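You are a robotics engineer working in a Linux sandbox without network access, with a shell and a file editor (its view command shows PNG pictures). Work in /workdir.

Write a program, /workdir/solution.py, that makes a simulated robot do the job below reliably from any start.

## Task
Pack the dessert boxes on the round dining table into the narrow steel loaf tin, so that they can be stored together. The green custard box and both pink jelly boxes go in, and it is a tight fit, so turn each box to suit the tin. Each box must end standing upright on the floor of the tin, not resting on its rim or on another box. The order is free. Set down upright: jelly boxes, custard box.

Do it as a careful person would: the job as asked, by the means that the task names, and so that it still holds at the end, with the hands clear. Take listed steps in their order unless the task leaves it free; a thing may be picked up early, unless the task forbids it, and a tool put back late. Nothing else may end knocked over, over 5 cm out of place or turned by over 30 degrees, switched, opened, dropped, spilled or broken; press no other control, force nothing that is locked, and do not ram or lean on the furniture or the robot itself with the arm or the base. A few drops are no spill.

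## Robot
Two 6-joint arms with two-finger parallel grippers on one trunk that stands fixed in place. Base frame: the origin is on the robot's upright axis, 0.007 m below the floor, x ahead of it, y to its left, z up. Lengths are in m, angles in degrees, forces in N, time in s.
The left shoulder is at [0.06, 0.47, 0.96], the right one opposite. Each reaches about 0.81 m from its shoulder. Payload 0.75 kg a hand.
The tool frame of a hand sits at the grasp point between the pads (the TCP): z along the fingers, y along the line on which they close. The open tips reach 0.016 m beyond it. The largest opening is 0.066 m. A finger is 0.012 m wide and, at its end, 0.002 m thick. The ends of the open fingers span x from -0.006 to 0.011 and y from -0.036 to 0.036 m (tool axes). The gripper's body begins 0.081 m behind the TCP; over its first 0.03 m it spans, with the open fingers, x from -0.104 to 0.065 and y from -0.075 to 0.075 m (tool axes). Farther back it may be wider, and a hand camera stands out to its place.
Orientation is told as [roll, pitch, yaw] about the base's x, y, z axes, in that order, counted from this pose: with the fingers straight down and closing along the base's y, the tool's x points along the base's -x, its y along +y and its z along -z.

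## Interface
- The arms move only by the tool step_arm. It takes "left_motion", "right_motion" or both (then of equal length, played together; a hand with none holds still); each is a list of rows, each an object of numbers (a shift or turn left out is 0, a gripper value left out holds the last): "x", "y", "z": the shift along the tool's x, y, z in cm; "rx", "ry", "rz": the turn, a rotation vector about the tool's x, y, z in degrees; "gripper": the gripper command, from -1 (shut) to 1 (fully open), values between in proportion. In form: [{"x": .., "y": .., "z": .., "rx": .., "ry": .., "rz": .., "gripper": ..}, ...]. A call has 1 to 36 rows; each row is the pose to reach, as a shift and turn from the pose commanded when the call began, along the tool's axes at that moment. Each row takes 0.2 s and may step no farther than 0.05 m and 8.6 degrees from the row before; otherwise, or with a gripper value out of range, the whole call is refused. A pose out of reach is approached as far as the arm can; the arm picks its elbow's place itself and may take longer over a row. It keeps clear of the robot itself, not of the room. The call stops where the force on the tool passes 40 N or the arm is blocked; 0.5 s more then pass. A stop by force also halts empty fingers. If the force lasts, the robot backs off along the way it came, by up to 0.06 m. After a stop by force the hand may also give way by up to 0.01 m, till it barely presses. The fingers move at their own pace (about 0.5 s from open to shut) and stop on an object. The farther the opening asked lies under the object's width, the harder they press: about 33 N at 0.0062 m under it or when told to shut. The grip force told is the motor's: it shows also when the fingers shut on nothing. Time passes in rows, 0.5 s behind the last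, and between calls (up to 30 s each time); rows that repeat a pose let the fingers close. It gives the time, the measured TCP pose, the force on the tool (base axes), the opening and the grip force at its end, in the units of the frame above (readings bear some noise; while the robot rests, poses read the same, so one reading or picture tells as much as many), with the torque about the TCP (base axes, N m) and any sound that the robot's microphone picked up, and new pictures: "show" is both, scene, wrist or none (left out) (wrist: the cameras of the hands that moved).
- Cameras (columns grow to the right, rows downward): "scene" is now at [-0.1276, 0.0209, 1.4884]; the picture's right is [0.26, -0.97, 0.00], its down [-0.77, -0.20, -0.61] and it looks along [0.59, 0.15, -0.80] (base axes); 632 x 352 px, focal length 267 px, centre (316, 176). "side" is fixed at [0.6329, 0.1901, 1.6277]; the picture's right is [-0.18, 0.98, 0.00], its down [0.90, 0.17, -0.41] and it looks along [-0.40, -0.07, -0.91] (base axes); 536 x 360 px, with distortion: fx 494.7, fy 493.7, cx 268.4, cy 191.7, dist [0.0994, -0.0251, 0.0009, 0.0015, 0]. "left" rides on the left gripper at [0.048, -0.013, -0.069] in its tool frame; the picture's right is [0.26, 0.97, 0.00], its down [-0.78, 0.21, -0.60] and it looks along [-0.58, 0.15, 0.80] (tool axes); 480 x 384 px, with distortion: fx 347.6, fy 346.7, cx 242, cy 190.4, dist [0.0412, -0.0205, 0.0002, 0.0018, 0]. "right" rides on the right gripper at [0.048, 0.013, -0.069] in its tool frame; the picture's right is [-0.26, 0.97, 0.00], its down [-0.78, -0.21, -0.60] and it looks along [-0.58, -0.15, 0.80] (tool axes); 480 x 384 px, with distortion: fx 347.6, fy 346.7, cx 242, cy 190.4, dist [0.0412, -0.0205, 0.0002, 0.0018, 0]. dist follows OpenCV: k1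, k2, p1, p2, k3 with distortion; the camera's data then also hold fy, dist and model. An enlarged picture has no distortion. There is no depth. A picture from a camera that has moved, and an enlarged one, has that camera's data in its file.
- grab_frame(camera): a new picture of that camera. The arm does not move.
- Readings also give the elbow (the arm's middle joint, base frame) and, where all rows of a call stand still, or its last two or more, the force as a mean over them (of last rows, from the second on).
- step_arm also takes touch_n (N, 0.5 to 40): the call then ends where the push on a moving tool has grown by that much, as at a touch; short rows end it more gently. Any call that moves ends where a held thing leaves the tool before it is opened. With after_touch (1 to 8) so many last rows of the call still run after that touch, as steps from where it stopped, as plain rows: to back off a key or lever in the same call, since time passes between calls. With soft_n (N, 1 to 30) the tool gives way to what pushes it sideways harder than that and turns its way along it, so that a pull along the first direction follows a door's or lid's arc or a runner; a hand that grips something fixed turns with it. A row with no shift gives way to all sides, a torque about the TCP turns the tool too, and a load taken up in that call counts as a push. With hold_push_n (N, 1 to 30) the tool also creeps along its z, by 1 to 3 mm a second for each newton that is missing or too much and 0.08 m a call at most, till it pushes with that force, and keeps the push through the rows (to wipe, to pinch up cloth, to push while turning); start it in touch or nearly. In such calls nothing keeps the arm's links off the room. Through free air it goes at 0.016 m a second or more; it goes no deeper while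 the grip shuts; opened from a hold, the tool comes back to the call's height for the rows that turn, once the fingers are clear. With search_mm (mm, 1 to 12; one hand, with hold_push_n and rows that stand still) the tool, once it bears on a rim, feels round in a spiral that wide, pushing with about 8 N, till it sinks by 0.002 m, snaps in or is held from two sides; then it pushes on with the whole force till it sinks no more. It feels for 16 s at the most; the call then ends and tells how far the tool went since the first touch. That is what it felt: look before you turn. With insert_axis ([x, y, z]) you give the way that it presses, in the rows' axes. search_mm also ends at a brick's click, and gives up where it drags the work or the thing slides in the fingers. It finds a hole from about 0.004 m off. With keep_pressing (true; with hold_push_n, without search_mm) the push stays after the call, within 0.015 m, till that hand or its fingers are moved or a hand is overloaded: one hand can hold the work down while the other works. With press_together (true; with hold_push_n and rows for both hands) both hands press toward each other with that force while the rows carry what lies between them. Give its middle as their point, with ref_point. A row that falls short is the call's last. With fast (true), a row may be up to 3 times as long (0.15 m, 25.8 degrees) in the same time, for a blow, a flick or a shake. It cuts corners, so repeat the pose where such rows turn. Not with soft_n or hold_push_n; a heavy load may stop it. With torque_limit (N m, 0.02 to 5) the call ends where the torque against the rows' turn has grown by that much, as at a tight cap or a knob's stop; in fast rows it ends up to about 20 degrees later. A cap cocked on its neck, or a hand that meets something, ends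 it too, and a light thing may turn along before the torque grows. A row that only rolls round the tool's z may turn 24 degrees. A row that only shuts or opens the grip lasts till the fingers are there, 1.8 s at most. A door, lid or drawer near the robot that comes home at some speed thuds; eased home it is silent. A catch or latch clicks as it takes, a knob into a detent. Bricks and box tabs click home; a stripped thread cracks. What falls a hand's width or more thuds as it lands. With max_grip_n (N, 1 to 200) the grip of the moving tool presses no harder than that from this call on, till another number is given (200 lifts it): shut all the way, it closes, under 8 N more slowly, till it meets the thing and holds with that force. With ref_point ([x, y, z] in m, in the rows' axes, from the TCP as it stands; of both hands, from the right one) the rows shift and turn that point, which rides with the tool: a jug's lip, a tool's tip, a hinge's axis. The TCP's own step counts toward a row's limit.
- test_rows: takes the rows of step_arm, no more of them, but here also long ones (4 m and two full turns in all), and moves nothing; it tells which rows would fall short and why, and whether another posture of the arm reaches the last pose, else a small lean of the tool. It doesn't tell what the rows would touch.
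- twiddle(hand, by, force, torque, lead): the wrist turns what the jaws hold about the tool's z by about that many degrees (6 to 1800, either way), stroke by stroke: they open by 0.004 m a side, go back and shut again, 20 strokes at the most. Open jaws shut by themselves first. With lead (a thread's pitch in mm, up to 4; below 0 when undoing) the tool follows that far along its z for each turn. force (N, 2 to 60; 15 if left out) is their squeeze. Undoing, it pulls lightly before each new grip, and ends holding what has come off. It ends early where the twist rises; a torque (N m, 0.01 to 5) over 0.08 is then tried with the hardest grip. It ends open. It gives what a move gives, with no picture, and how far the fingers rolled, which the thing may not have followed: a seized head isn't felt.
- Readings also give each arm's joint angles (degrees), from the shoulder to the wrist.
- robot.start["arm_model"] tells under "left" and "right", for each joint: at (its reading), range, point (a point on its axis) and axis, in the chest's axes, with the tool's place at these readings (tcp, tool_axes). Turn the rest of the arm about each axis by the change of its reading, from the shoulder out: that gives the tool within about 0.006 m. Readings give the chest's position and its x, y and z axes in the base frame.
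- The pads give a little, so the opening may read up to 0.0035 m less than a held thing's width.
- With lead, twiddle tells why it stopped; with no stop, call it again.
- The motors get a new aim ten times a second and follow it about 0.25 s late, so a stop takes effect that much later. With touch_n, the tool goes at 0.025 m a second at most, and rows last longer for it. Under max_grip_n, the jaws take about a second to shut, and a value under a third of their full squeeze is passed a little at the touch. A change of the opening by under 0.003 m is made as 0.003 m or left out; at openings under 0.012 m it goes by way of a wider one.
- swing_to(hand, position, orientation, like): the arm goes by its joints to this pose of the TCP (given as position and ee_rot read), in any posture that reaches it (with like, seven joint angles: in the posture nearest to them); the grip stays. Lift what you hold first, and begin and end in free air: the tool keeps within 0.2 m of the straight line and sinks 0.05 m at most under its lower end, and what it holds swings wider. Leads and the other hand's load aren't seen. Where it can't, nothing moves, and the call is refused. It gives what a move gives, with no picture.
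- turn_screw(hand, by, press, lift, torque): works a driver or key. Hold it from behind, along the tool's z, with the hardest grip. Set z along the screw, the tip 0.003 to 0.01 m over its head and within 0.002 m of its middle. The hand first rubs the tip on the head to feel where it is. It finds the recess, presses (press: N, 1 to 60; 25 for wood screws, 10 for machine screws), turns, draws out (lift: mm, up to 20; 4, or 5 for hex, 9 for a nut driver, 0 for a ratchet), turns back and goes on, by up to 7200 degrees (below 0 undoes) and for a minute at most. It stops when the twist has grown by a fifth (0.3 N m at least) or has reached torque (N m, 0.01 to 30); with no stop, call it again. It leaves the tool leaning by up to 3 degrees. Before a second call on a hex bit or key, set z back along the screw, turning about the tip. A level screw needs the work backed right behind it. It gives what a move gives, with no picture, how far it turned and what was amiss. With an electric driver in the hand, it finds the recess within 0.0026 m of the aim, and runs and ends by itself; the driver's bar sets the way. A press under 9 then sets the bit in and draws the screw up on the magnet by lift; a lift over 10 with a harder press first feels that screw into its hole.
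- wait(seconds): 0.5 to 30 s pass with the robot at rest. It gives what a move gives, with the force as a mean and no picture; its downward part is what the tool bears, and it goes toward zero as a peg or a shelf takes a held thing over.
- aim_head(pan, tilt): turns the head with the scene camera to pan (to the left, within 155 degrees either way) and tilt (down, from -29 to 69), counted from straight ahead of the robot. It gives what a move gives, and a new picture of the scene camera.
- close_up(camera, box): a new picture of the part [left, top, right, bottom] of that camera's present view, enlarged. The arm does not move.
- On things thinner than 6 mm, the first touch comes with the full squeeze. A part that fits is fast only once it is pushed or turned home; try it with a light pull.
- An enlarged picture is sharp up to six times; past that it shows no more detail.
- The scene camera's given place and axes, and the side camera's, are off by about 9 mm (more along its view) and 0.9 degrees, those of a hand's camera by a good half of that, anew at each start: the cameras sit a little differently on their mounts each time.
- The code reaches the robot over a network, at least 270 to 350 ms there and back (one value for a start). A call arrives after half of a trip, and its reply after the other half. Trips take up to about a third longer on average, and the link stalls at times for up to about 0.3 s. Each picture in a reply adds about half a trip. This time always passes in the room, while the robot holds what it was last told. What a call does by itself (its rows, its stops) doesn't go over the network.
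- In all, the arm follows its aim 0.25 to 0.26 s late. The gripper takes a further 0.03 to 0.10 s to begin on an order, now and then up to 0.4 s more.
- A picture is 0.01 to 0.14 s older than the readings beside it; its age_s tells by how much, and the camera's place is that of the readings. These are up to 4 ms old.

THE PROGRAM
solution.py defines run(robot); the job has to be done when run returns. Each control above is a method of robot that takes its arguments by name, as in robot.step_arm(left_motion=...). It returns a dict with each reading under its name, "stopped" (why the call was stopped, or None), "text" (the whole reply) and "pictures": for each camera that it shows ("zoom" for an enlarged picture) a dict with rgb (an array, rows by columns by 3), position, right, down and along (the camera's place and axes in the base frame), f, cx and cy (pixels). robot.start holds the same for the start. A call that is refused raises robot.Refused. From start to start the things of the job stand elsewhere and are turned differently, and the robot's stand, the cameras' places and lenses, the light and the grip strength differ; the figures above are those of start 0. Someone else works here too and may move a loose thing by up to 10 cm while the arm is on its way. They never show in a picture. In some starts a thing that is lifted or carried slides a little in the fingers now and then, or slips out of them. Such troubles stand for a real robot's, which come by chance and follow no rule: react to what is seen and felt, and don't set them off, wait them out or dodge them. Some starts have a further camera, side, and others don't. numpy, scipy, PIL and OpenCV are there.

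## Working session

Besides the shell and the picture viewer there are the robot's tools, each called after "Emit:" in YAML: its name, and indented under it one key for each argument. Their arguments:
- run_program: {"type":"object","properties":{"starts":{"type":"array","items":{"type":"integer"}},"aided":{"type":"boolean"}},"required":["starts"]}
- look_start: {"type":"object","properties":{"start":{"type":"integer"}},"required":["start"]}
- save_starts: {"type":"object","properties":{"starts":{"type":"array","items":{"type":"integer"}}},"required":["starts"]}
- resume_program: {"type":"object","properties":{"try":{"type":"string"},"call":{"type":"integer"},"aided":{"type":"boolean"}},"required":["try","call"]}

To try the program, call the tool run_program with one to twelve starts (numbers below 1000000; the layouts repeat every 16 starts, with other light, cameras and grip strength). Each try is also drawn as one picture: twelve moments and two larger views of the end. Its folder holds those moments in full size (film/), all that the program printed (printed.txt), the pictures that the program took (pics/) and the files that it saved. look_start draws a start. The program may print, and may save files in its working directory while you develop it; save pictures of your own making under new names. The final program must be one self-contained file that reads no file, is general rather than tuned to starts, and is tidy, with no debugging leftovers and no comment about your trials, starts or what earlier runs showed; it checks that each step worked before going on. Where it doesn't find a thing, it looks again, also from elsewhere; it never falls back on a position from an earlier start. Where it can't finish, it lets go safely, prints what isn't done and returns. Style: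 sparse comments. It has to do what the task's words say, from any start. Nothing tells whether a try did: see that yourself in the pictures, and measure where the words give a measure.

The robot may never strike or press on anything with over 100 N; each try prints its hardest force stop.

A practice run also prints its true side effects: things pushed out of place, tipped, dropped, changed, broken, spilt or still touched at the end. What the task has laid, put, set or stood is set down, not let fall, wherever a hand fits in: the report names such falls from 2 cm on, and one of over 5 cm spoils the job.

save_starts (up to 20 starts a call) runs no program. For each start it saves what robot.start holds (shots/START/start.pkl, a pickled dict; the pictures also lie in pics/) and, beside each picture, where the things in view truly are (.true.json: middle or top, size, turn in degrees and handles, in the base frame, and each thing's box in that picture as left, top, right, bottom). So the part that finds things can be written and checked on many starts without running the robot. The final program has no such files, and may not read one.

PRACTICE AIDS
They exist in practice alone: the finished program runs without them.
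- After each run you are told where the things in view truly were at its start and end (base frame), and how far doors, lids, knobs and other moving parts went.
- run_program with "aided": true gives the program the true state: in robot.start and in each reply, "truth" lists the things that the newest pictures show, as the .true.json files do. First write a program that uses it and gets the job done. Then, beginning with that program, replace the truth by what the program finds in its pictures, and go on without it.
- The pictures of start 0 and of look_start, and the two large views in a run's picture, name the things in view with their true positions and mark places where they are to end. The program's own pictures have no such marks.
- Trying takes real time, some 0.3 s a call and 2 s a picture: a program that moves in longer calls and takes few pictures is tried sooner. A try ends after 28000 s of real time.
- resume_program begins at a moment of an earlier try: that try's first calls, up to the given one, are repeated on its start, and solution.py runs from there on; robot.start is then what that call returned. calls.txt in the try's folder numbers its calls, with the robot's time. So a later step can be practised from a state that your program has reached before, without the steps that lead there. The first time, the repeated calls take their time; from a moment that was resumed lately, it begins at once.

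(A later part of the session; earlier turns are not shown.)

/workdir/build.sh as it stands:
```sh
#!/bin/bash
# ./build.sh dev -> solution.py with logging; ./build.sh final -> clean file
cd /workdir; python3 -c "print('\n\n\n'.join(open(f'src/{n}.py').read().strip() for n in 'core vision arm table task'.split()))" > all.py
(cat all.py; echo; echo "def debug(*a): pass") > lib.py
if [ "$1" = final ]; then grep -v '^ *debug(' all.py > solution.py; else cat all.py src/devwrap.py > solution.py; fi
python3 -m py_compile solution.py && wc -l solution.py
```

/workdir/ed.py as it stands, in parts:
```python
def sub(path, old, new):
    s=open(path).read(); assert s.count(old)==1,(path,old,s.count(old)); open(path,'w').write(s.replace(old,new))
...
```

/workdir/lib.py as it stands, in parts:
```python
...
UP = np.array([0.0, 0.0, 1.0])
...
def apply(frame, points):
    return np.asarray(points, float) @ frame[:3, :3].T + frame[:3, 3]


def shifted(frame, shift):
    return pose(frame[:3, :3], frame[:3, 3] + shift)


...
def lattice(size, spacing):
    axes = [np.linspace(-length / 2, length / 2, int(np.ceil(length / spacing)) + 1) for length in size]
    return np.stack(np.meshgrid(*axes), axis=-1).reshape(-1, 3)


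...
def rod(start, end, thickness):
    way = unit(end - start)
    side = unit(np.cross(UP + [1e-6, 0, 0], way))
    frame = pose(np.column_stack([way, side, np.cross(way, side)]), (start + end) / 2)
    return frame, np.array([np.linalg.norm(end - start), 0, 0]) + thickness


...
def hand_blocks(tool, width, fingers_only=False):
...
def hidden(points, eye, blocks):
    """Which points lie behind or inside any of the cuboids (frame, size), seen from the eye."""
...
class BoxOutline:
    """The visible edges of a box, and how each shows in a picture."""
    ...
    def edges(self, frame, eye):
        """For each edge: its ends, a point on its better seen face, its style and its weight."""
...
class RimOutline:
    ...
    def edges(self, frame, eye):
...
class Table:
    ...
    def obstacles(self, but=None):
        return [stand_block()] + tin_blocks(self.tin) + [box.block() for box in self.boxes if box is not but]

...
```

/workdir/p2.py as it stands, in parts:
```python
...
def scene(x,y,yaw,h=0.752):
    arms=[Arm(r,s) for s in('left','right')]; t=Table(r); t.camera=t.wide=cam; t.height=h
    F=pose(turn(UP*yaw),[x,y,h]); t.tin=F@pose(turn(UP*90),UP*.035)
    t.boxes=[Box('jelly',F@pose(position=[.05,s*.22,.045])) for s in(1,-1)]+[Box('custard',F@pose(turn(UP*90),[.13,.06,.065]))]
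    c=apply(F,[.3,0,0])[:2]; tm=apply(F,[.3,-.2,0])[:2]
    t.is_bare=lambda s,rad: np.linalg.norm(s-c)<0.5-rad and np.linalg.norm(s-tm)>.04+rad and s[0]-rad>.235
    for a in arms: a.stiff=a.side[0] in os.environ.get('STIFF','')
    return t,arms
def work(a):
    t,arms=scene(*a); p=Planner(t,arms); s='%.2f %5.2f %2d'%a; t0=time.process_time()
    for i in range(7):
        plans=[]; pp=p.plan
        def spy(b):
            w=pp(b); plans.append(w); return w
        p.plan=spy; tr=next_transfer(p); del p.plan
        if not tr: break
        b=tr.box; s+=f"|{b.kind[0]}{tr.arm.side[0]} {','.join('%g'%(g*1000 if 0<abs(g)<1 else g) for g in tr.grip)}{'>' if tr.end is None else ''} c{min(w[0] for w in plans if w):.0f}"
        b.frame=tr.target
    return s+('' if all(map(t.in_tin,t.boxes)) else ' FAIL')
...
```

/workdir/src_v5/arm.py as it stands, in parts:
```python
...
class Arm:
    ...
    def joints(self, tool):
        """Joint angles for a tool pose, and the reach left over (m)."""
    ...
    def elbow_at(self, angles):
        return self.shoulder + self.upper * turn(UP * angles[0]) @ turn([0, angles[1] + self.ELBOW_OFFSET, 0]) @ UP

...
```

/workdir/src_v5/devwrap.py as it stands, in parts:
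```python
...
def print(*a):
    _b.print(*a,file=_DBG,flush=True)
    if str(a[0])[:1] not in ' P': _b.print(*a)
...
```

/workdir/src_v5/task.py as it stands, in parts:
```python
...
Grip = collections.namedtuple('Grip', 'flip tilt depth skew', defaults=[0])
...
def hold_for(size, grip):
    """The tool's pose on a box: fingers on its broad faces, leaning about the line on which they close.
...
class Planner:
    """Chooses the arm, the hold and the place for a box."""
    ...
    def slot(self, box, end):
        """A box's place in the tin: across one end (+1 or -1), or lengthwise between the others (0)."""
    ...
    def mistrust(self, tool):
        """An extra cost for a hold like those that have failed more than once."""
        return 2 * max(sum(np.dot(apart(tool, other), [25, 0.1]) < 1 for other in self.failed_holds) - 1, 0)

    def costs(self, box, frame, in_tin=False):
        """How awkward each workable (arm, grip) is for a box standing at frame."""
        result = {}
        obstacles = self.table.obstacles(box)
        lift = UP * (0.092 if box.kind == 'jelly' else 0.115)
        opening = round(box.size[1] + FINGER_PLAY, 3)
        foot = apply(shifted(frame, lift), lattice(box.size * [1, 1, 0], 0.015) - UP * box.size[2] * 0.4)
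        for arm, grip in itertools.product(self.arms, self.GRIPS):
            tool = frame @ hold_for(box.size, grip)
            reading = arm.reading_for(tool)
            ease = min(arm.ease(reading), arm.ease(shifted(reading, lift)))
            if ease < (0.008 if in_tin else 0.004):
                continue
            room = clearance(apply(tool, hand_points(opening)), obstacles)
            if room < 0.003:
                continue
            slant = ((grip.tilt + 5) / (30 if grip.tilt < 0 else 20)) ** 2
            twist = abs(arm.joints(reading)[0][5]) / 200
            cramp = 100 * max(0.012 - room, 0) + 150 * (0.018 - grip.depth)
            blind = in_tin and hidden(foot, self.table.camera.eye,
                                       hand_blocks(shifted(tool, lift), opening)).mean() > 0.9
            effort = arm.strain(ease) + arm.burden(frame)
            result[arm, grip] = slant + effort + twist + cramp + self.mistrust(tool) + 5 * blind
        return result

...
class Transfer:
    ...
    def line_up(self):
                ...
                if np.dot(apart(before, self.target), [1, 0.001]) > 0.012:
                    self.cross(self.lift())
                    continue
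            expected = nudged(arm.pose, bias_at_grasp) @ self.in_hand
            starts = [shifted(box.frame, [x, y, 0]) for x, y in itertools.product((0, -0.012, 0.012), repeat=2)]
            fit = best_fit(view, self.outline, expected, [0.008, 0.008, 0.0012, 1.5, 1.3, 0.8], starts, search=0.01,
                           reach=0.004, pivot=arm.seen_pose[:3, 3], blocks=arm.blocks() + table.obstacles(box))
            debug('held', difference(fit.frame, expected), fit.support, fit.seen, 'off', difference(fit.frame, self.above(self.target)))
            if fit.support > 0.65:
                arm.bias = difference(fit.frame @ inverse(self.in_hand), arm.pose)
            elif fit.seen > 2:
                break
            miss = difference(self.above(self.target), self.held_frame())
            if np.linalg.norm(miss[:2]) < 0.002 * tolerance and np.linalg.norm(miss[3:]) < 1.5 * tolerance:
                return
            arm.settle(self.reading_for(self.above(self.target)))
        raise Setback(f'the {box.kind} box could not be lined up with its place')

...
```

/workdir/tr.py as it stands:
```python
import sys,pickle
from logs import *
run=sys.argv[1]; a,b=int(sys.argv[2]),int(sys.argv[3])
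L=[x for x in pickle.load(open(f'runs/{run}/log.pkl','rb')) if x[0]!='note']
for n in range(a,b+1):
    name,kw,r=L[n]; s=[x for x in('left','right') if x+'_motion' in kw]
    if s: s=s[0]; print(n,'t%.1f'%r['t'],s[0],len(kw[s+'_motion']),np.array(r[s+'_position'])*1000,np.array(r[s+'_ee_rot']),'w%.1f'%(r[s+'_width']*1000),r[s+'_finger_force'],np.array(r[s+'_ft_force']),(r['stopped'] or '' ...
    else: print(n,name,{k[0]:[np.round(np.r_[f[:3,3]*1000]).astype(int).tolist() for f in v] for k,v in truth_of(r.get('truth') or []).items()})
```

```bash
cd /workdir && cat > seen.py <<'E'
import glob,re,sys,numpy as np
rows=[]
for f in sorted(glob.glob('runs/*/dbg.txt')):
    if int(f.split('/')[1][:3])<int(sys.argv[1]) or '034' in f[:9]: continue
    plan=None; pend=None
    for l in open(f):
        if 'PLAN' in l: plan=l.replace('<','').split(); seen=None; pend=None
        if ' held [' in l: seen=float(re.search(r'\] (\S+) (\S+) off',l).group(2))
        if ' touch ' in l and plan[9]!='None' and seen is not None: pend=plan
        if l.startswith('Looking'): pend=None
        m=re.search(r' box (\w+) <(\S+) (\S+)',l)
        if m and pend and m.group(1)==pend[2]:
            d=np.array([float(m.group(2)),float(m.group(3))])-[float(pend[10]),float(pend[11])]
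            if np.abs(d).max()<40: rows.append((seen,f.split('/')[1],pend[2][0],' '.join(pend[4:8]),d.tolist())); pend=None
rows.sort()
for r in rows:
    if r[0]<2.5 or max(map(abs,r[4]))>4: print(*r)
for lo,hi in ((0,.5),(.5,1.5),(1.5,2.5),(2.5,3.5),(3.5,10)):
    D=np.array([r[4] for r in rows if lo<=r[0]<hi])
    if len(D): print(lo,hi,len(D),np.sqrt((D**2).mean(0)).round(1),np.abs(D).max(0))
E
python3 seen.py 15; grep -n "def blocks" -A6 src/arm.py; grep -n "foot\|blind" src/*.py
```

```text
0.0 029_start635 j left 180 -35 0.003 [-1.0, -1.0]
0.0 036_start2007 j right 180 -10 0.018 [3.0, 12.0]
1.0 022_start1011 j left 180 -20 0.003 [-1.0, -1.0]
1.0 022_start90909 j left 180 -20 0.003 [-3.0, -3.0]
1.0 025_start1011 j left 180 -20 0.003 [-1.0, -2.0]
1.0 025_start90909 j left 180 -20 0.003 [-2.0, -4.0]
1.0 033_start1011 j left 180 -15 0.018 [-2.0, -1.0]
1.0 033_start3011 j left 0 -15 0.018 [-4.0, 0.0]
1.0 033_start635 j right 180 -20 0.018 [0.0, 0.0]
1.0 033_start765432 j left 180 -20 0.018 [-5.0, 6.0]
1.0 033_start90909 j left 180 -15 0.018 [-1.0, -2.0]
1.0 036_start2000 j left 180 -15 0.018 [1.0, -1.0]
1.0 036_start2011 j right 0 -15 0.018 [-3.0, 5.0]
1.17 029_start212 j left 180 -20 0.003 [0.0, -4.0]
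1.33 015_start78 j right 180 -25 0.003 [-3.0, -4.0]
1.33 017_start212 j left 180 -20 0.003 [1.0, -3.0]
1.33 029_start1011 j left 180 -20 0.003 [-2.0, 1.0]
1.33 032_start3011 j left 0 -20 0.003 [-3.0, 2.0]
1.33 036_start66661 j left 180 -15 0.018 [1.0, 1.0]
1.42 015_start220 j left 180 -20 0.003 [-4.0, -2.0]
1.42 017_start30 j right 180 -25 0.003 [1.0, 0.0]
1.42 018_start30 j right 180 -25 0.003 [2.0, 2.0]
1.42 018_start78 j right 0 -25 0.003 [0.0, -2.0]
1.42 033_start212 j left 180 -15 0.018 [-1.0, -3.0]
1.42 033_start30 j right 180 -20 0.018 [2.0, 0.0]
1.42 033_start78 j right 180 -20 0.018 [1.0, 4.0]
1.46 015_start30 j right 180 -25 0.003 [0.0, 0.0]
1.46 017_start78 j right 180 -25 0.003 [2.0, -1.0]
1.46 036_start635 j right 180 -20 0.018 [3.0, -2.0]
1.5 018_start542 j right 0 -25 0.003 [-1.0, -2.0]
1.5 018_start87 j right 180 -20 0.003 [-1.0, 2.0]
1.5 029_start30 j right 180 -25 0.003 [-1.0, 1.0]
1.5 033_start2005 j left 180 -15 0.018 [-5.0, -1.0]
1.5 033_start87 j right 180 -15 0.018 [-2.0, 0.0]
1.5 036_start765432 j left 0 -20 0.018 [-2.0, -2.0]
1.83 015_start212 j left 180 -20 0.003 [0.0, -2.0]
1.92 029_start87 j right 180 -20 0.003 [-3.0, 3.0]
1.92 036_start2013 j left 180 -10 0.018 [-6.0, 1.0]
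2.0 033_start30 j left 180 -20 0.018 [0.0, 2.0]
2.08 033_start220 j left 0 25 0.018 [-3.0, -4.0]
2.25 017_start30 j left 0 -20 0.003 [0.0, 0.0]
2.33 017_start78 j left 0 -20 0.003 [-2.0, -2.0]
2.33 029_start30 j left 0 -20 0.003 [0.0, 2.0]
2.38 018_start542 j left 0 -20 0.003 [-2.0, 0.0]
2.38 033_start78 j left 0 -15 0.018 [-1.0, -4.0]
2.75 018_start217 j left 180 0 0.018 [0.0, -6.0]
3.96 036_start2000 c left 180 0 0.018 [-6.0, -1.0]
4.46 025_start1011 c left 0 -60 0.018 [-7.0, -2.0]
4.5 022_start1011 c left 0 -60 0.018 [-5.0, -1.0]
4.5 036_start2015 c left 0 -15 0.018 [-5.0, -2.0]
4.54 018_start217 c left 0 -45 0.018 [-5.0, -1.0]
4.54 032_start3011 c right 180 -55 0.018 [-5.0, 4.0]
4.54 036_start2002 c left 0 -25 0.018 [-6.0, -3.0]
4.58 033_start220 c left 0 -50 0.018 [-6.0, 3.0]
4.58 033_start635 c right 180 -50 0.018 [-6.0, 1.0]
4.62 029_start1011 c right 180 -40 0.018 [-2.0, 5.0]
4.62 033_start1011 c right 180 -50 0.018 [-5.0, 4.0]
4.66 033_start66661 j left 180 -5 0.018 [-5.0, 1.0]
4.67 036_start765432 c left 0 -30 0.018 [-5.0, -2.0]
4.75 018_start87 j right 0 0 0.018 [-5.0, 1.0]
4.75 033_start765432 c left 0 -30 0.018 [-5.0, -2.0]
4.79 018_start87 c left 0 -60 0.018 [-6.0, 0.0]
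4.8 033_start87 j right 0 -5 0.018 [-5.0, 1.0]
4.88 017_start30 c left 0 -60 0.018 [-6.0, -1.0]
4.92 017_start78 c left 0 -50 0.018 [-8.0, -6.0]
4.92 018_start78 c left 0 -55 0.018 [-9.0, -3.0]
5.0 018_start542 c left 0 -55 0.018 [-10.0, -4.0]
5.0 029_start30 c left 0 -55 0.018 [-7.0, -4.0]
5.04 015_start212 c left 0 -60 0.018 [-2.0, -6.0]
5.04 018_start30 c left 0 -55 0.018 [-6.0, -3.0]
5.04 033_start30 c left 0 -55 0.018 [-10.0, -2.0]
5.04 033_start78 c left 0 -55 0.018 [-9.0, -5.0]
5.12 033_start635 j right 0 -5 0.018 [-5.0, 1.0]
5.17 036_start635 j right 0 -15 0.018 [-5.0, 1.0]
0 0.5 2 [2.2 8.5] [ 3. 12.]
0.5 1.5 27 [2.2 2.6] [5. 6.]
1.5 2.5 16 [2.5 2.1] [6. 4.]
2.5 3.5 6 [1.8 3.4] [3. 6.]
3.5 10 92 [4.  2.4] [10.  6.]
84:    def blocks(self):
85-        """Cuboids around the arm and its hand, where the head camera sees them."""
86-        tool = self.seen_pose
87-        elbow, wrist = self.elbow_at(self.joints(tool)[0]), apply(tool, UP * -self.hand)
88-        return hand_blocks(tool, self.width) + [rod(self.shoulder, elbow, 0.09), rod(elbow, wrist, 0.05)]
89-
90-    def within_reach(self, tool, spare=0.002):
src/table.py:136:    def footprint(self, box):
src/table.py:141:        return self.stands(box) and (np.abs(self.footprint(box)) < TIN_SIZE[:2] / 2).all()
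src/task.py:39:            spans = [table.footprint(other)[:, 0] for other in table.boxes if other is not box and table.in_tin(other)]
src/task.py:74:        foot = apply(shifted(frame, lift), lattice(box.size * [1, 1, 0], 0.015) - UP * box.size[2] * 0.4)
src/task.py:87:            blind = in_tin and hidden(foot, self.table.camera.eye,
src/task.py:90:            result[arm, grip] = slant + effort + twist + cramp + self.mistrust(tool) + 5 * blind
```

```bash
cd /workdir && python3 - <<'E'
from ed import sub
sub('src/arm.py','''    def blocks(self):
        """Cuboids around the arm and its hand, where the head camera sees them."""
        tool = self.seen_pose
        elbow, wrist = self.elbow_at(self.joints(tool)[0]), apply(tool, UP * -self.hand)
        return hand_blocks(tool, self.width) + [rod(self.shoulder, elbow, 0.09), rod(elbow, wrist, 0.05)]
''','''    def blocks_at(self, tool, width):
        elbow, wrist = self.elbow_at(self.joints(tool)[0]), apply(tool, UP * -self.hand)
        return hand_blocks(tool, width) + [rod(self.shoulder, elbow, 0.09), rod(elbow, wrist, 0.05)]

    def blocks(self):
        """Cuboids around the arm and its hand, where the head camera sees them."""
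        return self.blocks_at(self.seen_pose, self.width)
''')
t='src/task.py'
sub(t,"hand_blocks(shifted(tool, lift), opening)).mean() > 0.9","arm.blocks_at(shifted(tool, lift), opening)).mean() > 0.9")
sub(t,'''            if fit.support > 0.65:
                arm.bias''','''            if fit.support > 0.65 and fit.seen > 0.5:
                arm.bias''')
E
./build.sh dev; cat > p4.py <<'E'
from p2 import *
def show(a,end,side):
    t,arms=scene(*a); p=Planner(t,arms); arm=arms[side]
    other=t.boxes[0 if end==-1 else 1]; box=t.boxes[1 if end==-1 else 0]; other.frame=p.slot(other,-end)
    frame=shifted(p.slot(box,end),UP*.087); eye=t.camera.eye; C=p.costs(box,p.slot(box,end),True)
    foot=apply(shifted(frame,UP*.005), lattice(box.size * [1, 1, 0], 0.015) - UP * box.size[2] * 0.4)
    print(a,end,arm.side)
    for flip,tilt in [(0,x) for x in (-20,-15,-10,-5,0)]+[(180,x) for x in (0,5,10,15,20)]:
        g=Grip(flip,tilt,.018); tool=frame@hold_for(box.size,g); B=arm.blocks_at(tool,.028)+t.obstacles(box)
        seen=sum(w*(~hidden(np.linspace(*e,24),eye,B)).mean() for e,_,_,w in BoxOutline('jelly').edges(frame,eye))
        print('   ',flip,tilt,'hand %.2f arm %.2f seen %.2f cost %.1f'%(hidden(foot,eye,hand_blocks(shifted(tool,UP*.005),.042)).mean(),hidden(foot,eye,arm.blocks_at(shifted(tool,UP*.005),.042)).mean(),seen,C.get((arm,g),np.nan)))
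show((.332,.115,2,.732),-1,1); show((.388,.072,-2,.74),-1,1); show((.379,.103,4),-1,1); show((.431,.112,3),-1,0)
E
python3 p4.py
```

```text
1442 solution.py
(0.332, 0.115, 2, 0.732) -1 right
    0 -20 hand 1.00 arm 1.00 seen 0.00 cost 6.9
    0 -15 hand 1.00 arm 1.00 seen 0.00 cost 7.1
    0 -10 hand 0.86 arm 0.86 seen 1.17 cost 2.6
    0 -5 hand 0.71 arm 0.71 seen 1.75 cost 4.3
    0 0 hand 0.57 arm 0.57 seen 2.25 cost 7.1
    180 0 hand 0.14 arm 0.14 seen 4.29 cost 6.8
    180 5 hand 0.29 arm 0.29 seen 4.04 cost 4.2
    180 10 hand 0.43 arm 0.43 seen 2.71 cost 2.9
    180 15 hand 0.57 arm 0.57 seen 2.42 cost 2.8
    180 20 hand 0.57 arm 0.57 seen 2.12 cost 3.1
(0.388, 0.072, -2, 0.74) -1 right
    0 -20 hand 1.00 arm 1.00 seen 0.00 cost 6.6
    0 -15 hand 1.00 arm 1.00 seen 1.08 cost 6.6
    0 -10 hand 0.71 arm 0.71 seen 1.58 cost 2.0
    0 -5 hand 0.57 arm 0.57 seen 2.08 cost 2.6
    0 0 hand 0.43 arm 0.43 seen 2.50 cost 4.4
    180 0 hand 0.00 arm 0.00 seen 4.46 cost 4.1
    180 5 hand 0.14 arm 0.14 seen 4.08 cost 2.5
    180 10 hand 0.29 arm 0.29 seen 2.92 cost 2.3
    180 15 hand 0.43 arm 0.43 seen 2.58 cost 2.3
    180 20 hand 0.57 arm 0.57 seen 2.42 cost 2.8
(0.379, 0.103, 4) -1 right
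    0 -20 hand 1.00 arm 1.00 seen 0.00 cost 7.5
    0 -15 hand 0.86 arm 0.86 seen 1.17 cost 3.8
    0 -10 hand 0.71 arm 0.71 seen 1.67 cost 6.9
    0 -5 hand 0.57 arm 0.57 seen 2.08 cost nan
    0 0 hand 0.43 arm 0.43 seen 2.58 cost nan
    180 0 hand 0.00 arm 0.00 seen 4.42 cost nan
    180 5 hand 0.14 arm 0.14 seen 4.25 cost nan
    180 10 hand 0.29 arm 0.29 seen 2.92 cost 7.1
    180 15 hand 0.43 arm 0.43 seen 2.75 cost 4.4
    180 20 hand 0.43 arm 0.43 seen 2.33 cost 3.6
(0.431, 0.112, 3) -1 left
    0 -20 hand 1.00 arm 1.00 seen 1.08 cost 6.7
    0 -15 hand 0.86 arm 0.86 seen 1.50 cost 1.6
    0 -10 hand 0.57 arm 0.57 seen 1.92 cost 2.1
    0 -5 hand 0.43 arm 0.43 seen 2.33 cost 2.9
    0 0 hand 0.14 arm 0.14 seen 2.75 cost 5.4
    180 0 hand 0.00 arm 0.00 seen 4.58 cost 5.1
    180 5 hand 0.00 arm 0.00 seen 4.33 cost 2.8
    180 10 hand 0.14 arm 0.14 seen 3.00 cost 2.3
    180 15 hand 0.29 arm 0.29 seen 2.75 cost 2.2
    180 20 hand 0.43 arm 0.43 seen 2.58 cost 2.7
```

```bash
cd /workdir && cp src_v5/arm.py src/arm.py && python3 - <<'E'
from ed import sub
t='src/task.py'
sub(t,'''            blind = in_tin and hidden(foot, self.table.camera.eye,
                                       arm.blocks_at(shifted(tool, lift), opening)).mean() > 0.9
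''','''            unseen = in_tin and hidden(foot, self.table.camera.eye, hand_blocks(shifted(tool, lift), opening)).mean()
            blindness = np.interp(unseen, (0.6, 0.9, 1), (0, 1, 5))
''')
sub(t,"self.mistrust(tool) + 5 * blind\n","self.mistrust(tool) + blindness\n")
sub('p2.py',"b.frame=tr.target","b.frame=tr.target; p.filled_ends.add(tr.end)")
E
./build.sh dev; P="[(0.389,0.144,7),(0.442,0.01,3),(0.32,0.095,5),(0.432,0.117,4),(0.333,0.108,2),(0.439,0.096,4),(0.388,0.072,-2),(0.379,0.103,4),(0.39,0.126,5),(0.424,-0.067,0),(0.45,-0.11,4),(0.505,0.02,-3),(0.437,-0.09,0),(0.442,-0.05,5)]"; timeout 500 python3 p2.py "$P" | tail -n +2
```

```text
1440 solution.py
0.39  0.14  7|jl 0,-5,18,0 c2|jr 180,-15,18,0> c6|jl 0,0,18,0 c2|cl 180,0,18,0 c1
0.44  0.01  3|jl 0,0,18,0 c2|jr 0,5,18,0 c3|cl 0,-50,18,0 c7
0.32  0.10  5|jl 0,-5,18,0 c2|jr 0,5,18,0 c3|cl 180,-5,18,0 c1
0.43  0.12  4|jl 0,-5,18,0 c2|jr 180,-15,18,0> c8|jl 0,10,18,0 c4|cl 0,-25,18,0 c3
0.33  0.11  2|jl 0,-5,18,0 c2|jr 0,10,18,0 c4|cl 180,-5,18,0 c1
0.44  0.10  4|jl 0,-5,18,0 c2|jr 180,-10,18,0> c9|jl 180,-15,18,0 c5|cl 0,-30,18,0 c3
0.39  0.07 -2|jl 0,-5,18,0 c2|jr 180,-10,18,0 c4|cl 0,-25,18,0 c3
0.38  0.10  4|jl 0,-5,18,0 c2|jr 0,20,18,0 c6|cl 180,5,18,0 c2
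0.39  0.13  5|jl 0,-5,18,0 c2|jr 180,-5,18,0> c7|jl 0,5,18,0 c3|cl 180,5,18,0 c2
0.42 -0.07  0|jr 0,-5,18,0 c2|jl 180,-15,18,0 c5|cr 180,-50,18,-8> c11|cr 180,-45,18,0 c5
0.45 -0.11  4|jr 0,-5,18,0 c1|jl 0,5,18,0> c8|jr 180,-20,18,0 c4|cr 180,-50,18,-8> c13|cr 180,-50,18,0 c7
0.51  0.02 -3|jl 180,-20,18,0 c3|jr 180,-20,18,0 c5|cl 0,-60,18,16> c24|cl 0,-40,18,8> c12|cl 0,-45,18,0 c6
0.44 -0.09  0|jr 0,-5,18,0 c2|jl 0,25,18,0 c8|cr 180,-50,18,-8> c11|cr 180,-45,18,0 c5
0.44 -0.05  5|jr 0,-5,18,0 c2|jl 180,-15,18,0 c4|cl 0,-55,18,0 c10
```

Emit:
run_program:
  starts: [5017,2007,2011,2005,765432,2013,2000,3011,212,30]
  aided: true

```text
start 5017: the program ran to its end; ended at 253 s after 182 calls; force stops 0; side effects: none; picture: runs/038_start5017/film.png
truly, at the start (base frame, m): jelly powder box middle [0.447, 0.289, 0.785], turned -2.0 degrees; loaf tin top [0.388, 0.072, 0.744], turned -2.0 degrees; jelly powder box middle [0.429, -0.15, 0.785], turned -2.0 degrees; custard powder box middle [0.52, 0.126, 0.805], turned -92.0 degrees; loaf tin middle [0.388, 0.072, 0.775], turned -2.0 degrees
truly, at the end (base frame, m): jelly powder box middle [0.389, 0.143, 0.789], turned -3.0 degrees; loaf tin top [0.388, 0.071, 0.744], turned -2.0 degrees; jelly powder box middle [0.386, -0.003, 0.789], turned -2.0 degrees; custard powder box middle [0.39, 0.069, 0.809], turned -91.0 degrees
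truly, parts that move: kitchen timer dial turns from 0 (shut) to 355 (open) degrees: 0 at the start, 0 to 0 on the way, 0 at the end
All three boxes stand in the tin.
cpu 37

start 2007: the program ran to its end; ended at 324 s after 246 calls; force stops 0; side effects: none; picture: runs/038_start2007/film.png
truly, at the start (base frame, m): jelly powder box middle [0.375, 0.33, 0.791], turned 2.0 degrees; loaf tin top [0.333, 0.108, 0.75], turned 2.0 degrees; jelly powder box middle [0.391, -0.11, 0.791], turned 2.0 degrees; custard powder box middle [0.461, 0.173, 0.811], turned -88.0 degrees; loaf tin middle [0.333, 0.108, 0.781], turned 2.0 degrees
truly, at the end (base frame, m): jelly powder box middle [0.328, 0.182, 0.795], turned 1.0 degrees; loaf tin top [0.333, 0.108, 0.75], turned 2.0 degrees; jelly powder box middle [0.336, 0.039, 0.795], turned 3.0 degrees; custard powder box middle [0.333, 0.113, 0.815], turned -88.0 degrees
truly, parts that move: kitchen timer dial turns from 0 (shut) to 355 (open) degrees: 0 at the start, 0 to 0 on the way, 0 at the end
Looking again: the jelly box has slid down in the fingers
!! 125 ['stopped in row 7 (right hand): the held thing left the tool; the commanded pose is now the measured one']
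Looking again: stopped in row 7 (right hand): the held thing left the tool; the commanded pose is now the measured one
All three boxes stand in the tin.
cpu 41

start 2011: the program ran to its end; ended at 318 s after 230 calls; force stops 0; side effects: none; picture: runs/038_start2011/film.png
truly, at the start (base frame, m): jelly powder box middle [0.414, 0.326, 0.788], turned 4.0 degrees; loaf tin top [0.379, 0.103, 0.747], turned 4.0 degrees; jelly powder box middle [0.444, -0.113, 0.788], turned 4.0 degrees; custard powder box middle [0.505, 0.172, 0.808], turned -86.0 degrees; loaf tin middle [0.379, 0.103, 0.778], turned 4.0 degrees
truly, at the end (base frame, m): jelly powder box middle [0.374, 0.173, 0.792], turned 3.0 degrees; loaf tin top [0.379, 0.103, 0.747], turned 4.0 degrees; jelly powder box middle [0.382, 0.027, 0.792], turned 5.0 degrees; custard powder box middle [0.38, 0.099, 0.812], turned -86.0 degrees
truly, parts that move: kitchen timer dial turns from 0 (shut) to 355 (open) degrees: 0 at the start, 0 to 0 on the way, 0 at the end
Looking again: the custard box has slid down in the fingers
All three boxes stand in the tin.
cpu 36

start 2005: the program ran to its end; ended at 329 s after 224 calls; force stops 0; side effects: none; picture: runs/038_start2005/film.png
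truly, at the start (base frame, m): jelly powder box middle [0.468, 0.339, 0.79], turned 4.0 degrees; loaf tin top [0.432, 0.117, 0.749], turned 4.0 degrees; jelly powder box middle [0.496, -0.1, 0.79], turned 4.0 degrees; custard powder box middle [0.558, 0.185, 0.81], turned -86.0 degrees; loaf tin middle [0.432, 0.117, 0.78], turned 4.0 degrees
truly, at the end (base frame, m): jelly powder box middle [0.426, 0.19, 0.794], turned 4.0 degrees; loaf tin top [0.432, 0.117, 0.749], turned 4.0 degrees; jelly powder box middle [0.437, 0.041, 0.794], turned 3.0 degrees; custard powder box middle [0.434, 0.115, 0.814], turned -85.0 degrees
truly, parts that move: kitchen timer dial turns from 0 (shut) to 355 (open) degrees: 0 at the start, 0 to 0 on the way, 0 at the end
All three boxes stand in the tin.
cpu 41

start 765432: the program ran to its end; ended at 381 s after 255 calls; force stops 0; side effects: none; picture: runs/038_start765432/film.png
truly, at the start (base frame, m): jelly powder box middle [0.473, 0.319, 0.803], turned 4.0 degrees; loaf tin top [0.439, 0.096, 0.762], turned 4.0 degrees; jelly powder box middle [0.505, -0.119, 0.803], turned 4.0 degrees; custard powder box middle [0.564, 0.166, 0.823], turned -86.0 degrees; loaf tin middle [0.439, 0.096, 0.793], turned 4.0 degrees
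truly, at the end (base frame, m): jelly powder box middle [0.43, 0.17, 0.807], turned 4.0 degrees; loaf tin top [0.439, 0.096, 0.762], turned 4.0 degrees; jelly powder box middle [0.443, 0.029, 0.807], turned 4.0 degrees; custard powder box middle [0.436, 0.098, 0.827], turned -86.0 degrees
truly, parts that move: kitchen timer dial turns from 0 (shut) to 355 (open) degrees: 0 at the start, 0 to 0 on the way, 0 at the end
!! 28 ['stopped in row 6 (left hand): the held thing left the tool; the commanded pose is now the measured one']
Looking again: stopped in row 6 (left hand): the held thing left the tool; the commanded pose is now the measured one
All three boxes stand in the tin.
cpu 51

start 2013: the program ran to its end; ended at 359 s after 254 calls; force stops 0; side effects: none; picture: runs/038_start2013/film.png
truly, at the start (base frame, m): jelly powder box middle [0.423, 0.349, 0.791], turned 5.0 degrees; loaf tin top [0.39, 0.126, 0.75], turned 5.0 degrees; jelly powder box middle [0.457, -0.09, 0.791], turned 5.0 degrees; custard powder box middle [0.515, 0.196, 0.811], turned -85.0 degrees; loaf tin middle [0.39, 0.126, 0.781], turned 5.0 degrees; kitchen timer dial middle [0.705, -0.05, 0.794], turned to 0.0 degrees (shut 0.0, open 355.0); kitchen timer middle [0.705, -0.05, 0.763], turned -85.0 degrees; round dining table middle [0.689, 0.149, 0.369], turned -85.0 degrees
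truly, at the end (base frame, m): jelly powder box middle [0.382, 0.196, 0.795], turned 4.0 degrees; loaf tin top [0.39, 0.125, 0.75], turned 5.0 degrees; jelly powder box middle [0.394, 0.052, 0.795], turned 5.0 degrees; custard powder box middle [0.388, 0.125, 0.815], turned -86.0 degrees
truly, parts that move: kitchen timer dial turns from 0 (shut) to 355 (open) degrees: 0 at the start, 0 to 0 on the way, 0 at the end
!! 90 ['stopped in row 6 (right hand): the held thing left the tool; the commanded pose is now the measured one']
Looking again: stopped in row 6 (right hand): the held thing left the tool; the commanded pose is now the measured one
All three boxes stand in the tin.
cpu 54

start 2000: the program ran to its end; ended at 435 s after 283 calls; force stops 0; side effects: none; picture: runs/038_start2000/film.png
truly, at the start (base frame, m): jelly powder box middle [0.413, 0.368, 0.789], turned 7.0 degrees; loaf tin top [0.389, 0.144, 0.748], turned 7.0 degrees; jelly powder box middle [0.465, -0.069, 0.789], turned 7.0 degrees; custard powder box middle [0.511, 0.219, 0.809], turned -83.0 degrees; loaf tin middle [0.389, 0.144, 0.779], turned 7.0 degrees; kitchen timer dial middle [0.711, -0.019, 0.792], turned to 0.0 degrees (shut 0.0, open 355.0); kitchen timer middle [0.711, -0.019, 0.761], turned -83.0 degrees
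truly, at the end (base frame, m): jelly powder box middle [0.379, 0.215, 0.793], turned 7.0 degrees; loaf tin top [0.389, 0.143, 0.748], turned 7.0 degrees; jelly powder box middle [0.397, 0.07, 0.793], turned 6.0 degrees; custard powder box middle [0.387, 0.143, 0.813], turned -83.0 degrees
truly, parts that move: kitchen timer dial turns from 0 (shut) to 355 (open) degrees: 0 at the start, 0 to 0 on the way, 0 at the end
!! 79 ['stopped in row 7 (right hand): the held thing left the tool; the commanded pose is now the measured one']
Looking again: stopped in row 7 (right hand): the held thing left the tool; the commanded pose is now the measured one
!! 106 ['stopped in row 1 (right hand): the held thing left the tool; the commanded pose is now the measured one']
Looking again: stopped in row 1 (right hand): the held thing left the tool; the commanded pose is now the measured one
All three boxes stand in the tin.
cpu 62

start 3011: the program ran to its end; ended at 306 s after 213 calls; force stops 0; side effects: none; picture: runs/038_start3011/film.png
truly, at the start (base frame, m): jelly powder box middle [0.475, 0.153, 0.804], turned 0.0 degrees; loaf tin top [0.424, -0.067, 0.763], turned 0.0 degrees; jelly powder box middle [0.474, -0.287, 0.804], turned 0.0 degrees; custard powder box middle [0.555, -0.008, 0.824], turned -90.0 degrees; loaf tin middle [0.424, -0.067, 0.794], turned 0.0 degrees; kitchen timer dial middle [0.724, -0.268, 0.807], turned to 0.0 degrees (shut 0.0, open 355.0); kitchen timer middle [0.724, -0.268, 0.776], turned -90.0 degrees
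truly, at the end (base frame, m): jelly powder box middle [0.424, 0.006, 0.808], turned 0.0 degrees; loaf tin top [0.425, -0.067, 0.763], turned 0.0 degrees; jelly powder box middle [0.423, -0.137, 0.808], turned 0.0 degrees; custard powder box middle [0.424, -0.063, 0.828], turned -91.0 degrees
truly, parts that move: kitchen timer dial turns from 0 (shut) to 355 (open) degrees: 0 at the start, 0 to 0 on the way, 0 at the end
All three boxes stand in the tin.
cpu 52

start 212: the program ran to its end; ended at 357 s after 244 calls; force stops 0; side effects: none; picture: runs/038_start212/film.png
truly, at the start (base frame, m): jelly powder box middle [0.463, 0.177, 0.804], turned 5.0 degrees; loaf tin top [0.432, -0.047, 0.763], turned 5.0 degrees; jelly powder box middle [0.5, -0.262, 0.804], turned 5.0 degrees; custard powder box middle [0.556, 0.024, 0.824], turned -85.0 degrees; loaf tin middle [0.432, -0.047, 0.794], turned 5.0 degrees
truly, at the end (base frame, m): jelly powder box middle [0.425, 0.022, 0.808], turned 2.0 degrees; loaf tin top [0.43, -0.047, 0.763], turned 4.0 degrees; jelly powder box middle [0.431, -0.122, 0.808], turned 6.0 degrees; custard powder box middle [0.43, -0.055, 0.828], turned -85.0 degrees
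truly, parts that move: kitchen timer dial turns from 0 (shut) to 355 (open) degrees: 0 at the start, 0 to 0 on the way, 0 at the end
!! 86 ['stopped in row 7 (left hand): the held thing left the tool; the commanded pose is now the measured one']
Looking again: stopped in row 7 (left hand): the held thing left the tool; the commanded pose is now the measured one
All three boxes stand in the tin.
cpu 47

start 30: the program ran to its end; ended at 321 s after 222 calls; force stops 0; side effects: none; picture: runs/038_start30/film.png
truly, at the start (base frame, m): jelly powder box middle [0.566, 0.24, 0.804], turned -3.0 degrees; loaf tin top [0.504, 0.022, 0.763], turned -3.0 degrees; jelly powder box middle [0.543, -0.2, 0.804], turned -3.0 degrees; custard powder box middle [0.637, 0.076, 0.824], turned -93.0 degrees; loaf tin middle [0.504, 0.022, 0.794], turned -3.0 degrees
truly, at the end (base frame, m): jelly powder box middle [0.509, 0.096, 0.808], turned -2.0 degrees; loaf tin top [0.505, 0.023, 0.763], turned -3.0 degrees; jelly powder box middle [0.503, -0.051, 0.808], turned -3.0 degrees; custard powder box middle [0.501, 0.018, 0.828], turned -94.0 degrees
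truly, parts that move: kitchen timer dial turns from 0 (shut) to 355 (open) degrees: 0 at the start, 0 to 0 on the way, 0 at the end
All three boxes stand in the tin.
cpu 38
```

```bash
cd /workdir && grep -B5 -A6 "!! 106" runs/038_start2000/dbg.txt | cut -c1-130; python3 tr.py 038_start2000 103 107; python3 seen.py 38 | tail -4; ./build.sh final && awk 'length>120' solution.py; grep -n "debug\|truth\|pickle\|STAGED" solution.py; diff final_v5.py solution.py; cp solution.py final_v6.py; cp -r src src_v6
```

```text
 #98 bias [6.0 -8.5 -0.9|1.1 0.2 2.0]
 #100 hold [-1.3 -0.6 -2.0|-0.1 0.4 -0.1] 1 4 0.0269
 #102 tin <397 135 776 y97.0> 0.987 8
 #103 box custard <519 211 807 y97.1> 1 0.315
 #104 box jelly <385 206 794 y-173.4> 0.996 0.75
!! 106 ['stopped in row 1 (right hand): the held thing left the tool; the commanded pose is now the measured one']
Looking again: stopped in row 1 (right hand): the held thing left the tool; the commanded pose is now the measured one
 #111 tin <397 135 776 y97.0> 0.988 8
 #112 box custard <519 211 807 y97.1> 1 0.322
 #113 box jelly <480 -68 788 y2.7> 1 0.355
 #114 box jelly <385 206 794 y-173.4> 0.997 0.757
 #114 PLAN jelly 7.26 right 180 -20 0.018 0 None <305 -45 786 y-42.3>
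103 close_up {'j': [[379, 215, 793], [471, -69, 789]], 'c': [[511, 219, 809]], 't': [[389, 144, 779]]}
104 close_up {'j': [[379, 215, 793], [471, -69, 789]], 'c': [[511, 219, 809]], 't': [[389, 144, 779]]}
105 t175.5 r 7 [474.4 -71.3 886.6] [   1.6   16.  -175.3] w26.9 12.6 [ -2.4  -2.8 -11.5] 
106 t177.6 r 2 [476.1 -69.1 898.2] [   0.9   16.4 -175.5] w0.0 2.1 [-6.  -6.5 -2.8] stopped in row 1 
107 t178.8 r 1 [476.  -69.1 898.2] [   0.9   16.4 -175.5] w0.0 2.2 [-5.3 -6.5 -2.8] 
0.5 1.5 5 [3.  3.2] [5. 6.]
1.5 2.5 2 [0.7 2.2] [1. 3.]
2.5 3.5 1 [0. 4.] [0. 4.]
3.5 10 22 [3.8 2.3] [8. 4.]
1382 solution.py
929,930c929,930
<             blind = in_tin and hidden(foot, self.table.camera.eye,
<                                        hand_blocks(shifted(tool, lift), opening)).mean() > 0.9
---
>             unseen = in_tin and hidden(foot, self.table.camera.eye, hand_blocks(shifted(tool, lift), opening)).mean()
>             blindness = np.interp(unseen, (0.6, 0.9, 1), (0, 1, 5))
932c932
<             result[arm, grip] = slant + effort + twist + cramp + self.mistrust(tool) + 5 * blind
---
>             result[arm, grip] = slant + effort + twist + cramp + self.mistrust(tool) + blindness
1223c1223
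<             if fit.support > 0.65:
---
>             if fit.support > 0.65 and fit.seen > 0.5:
```

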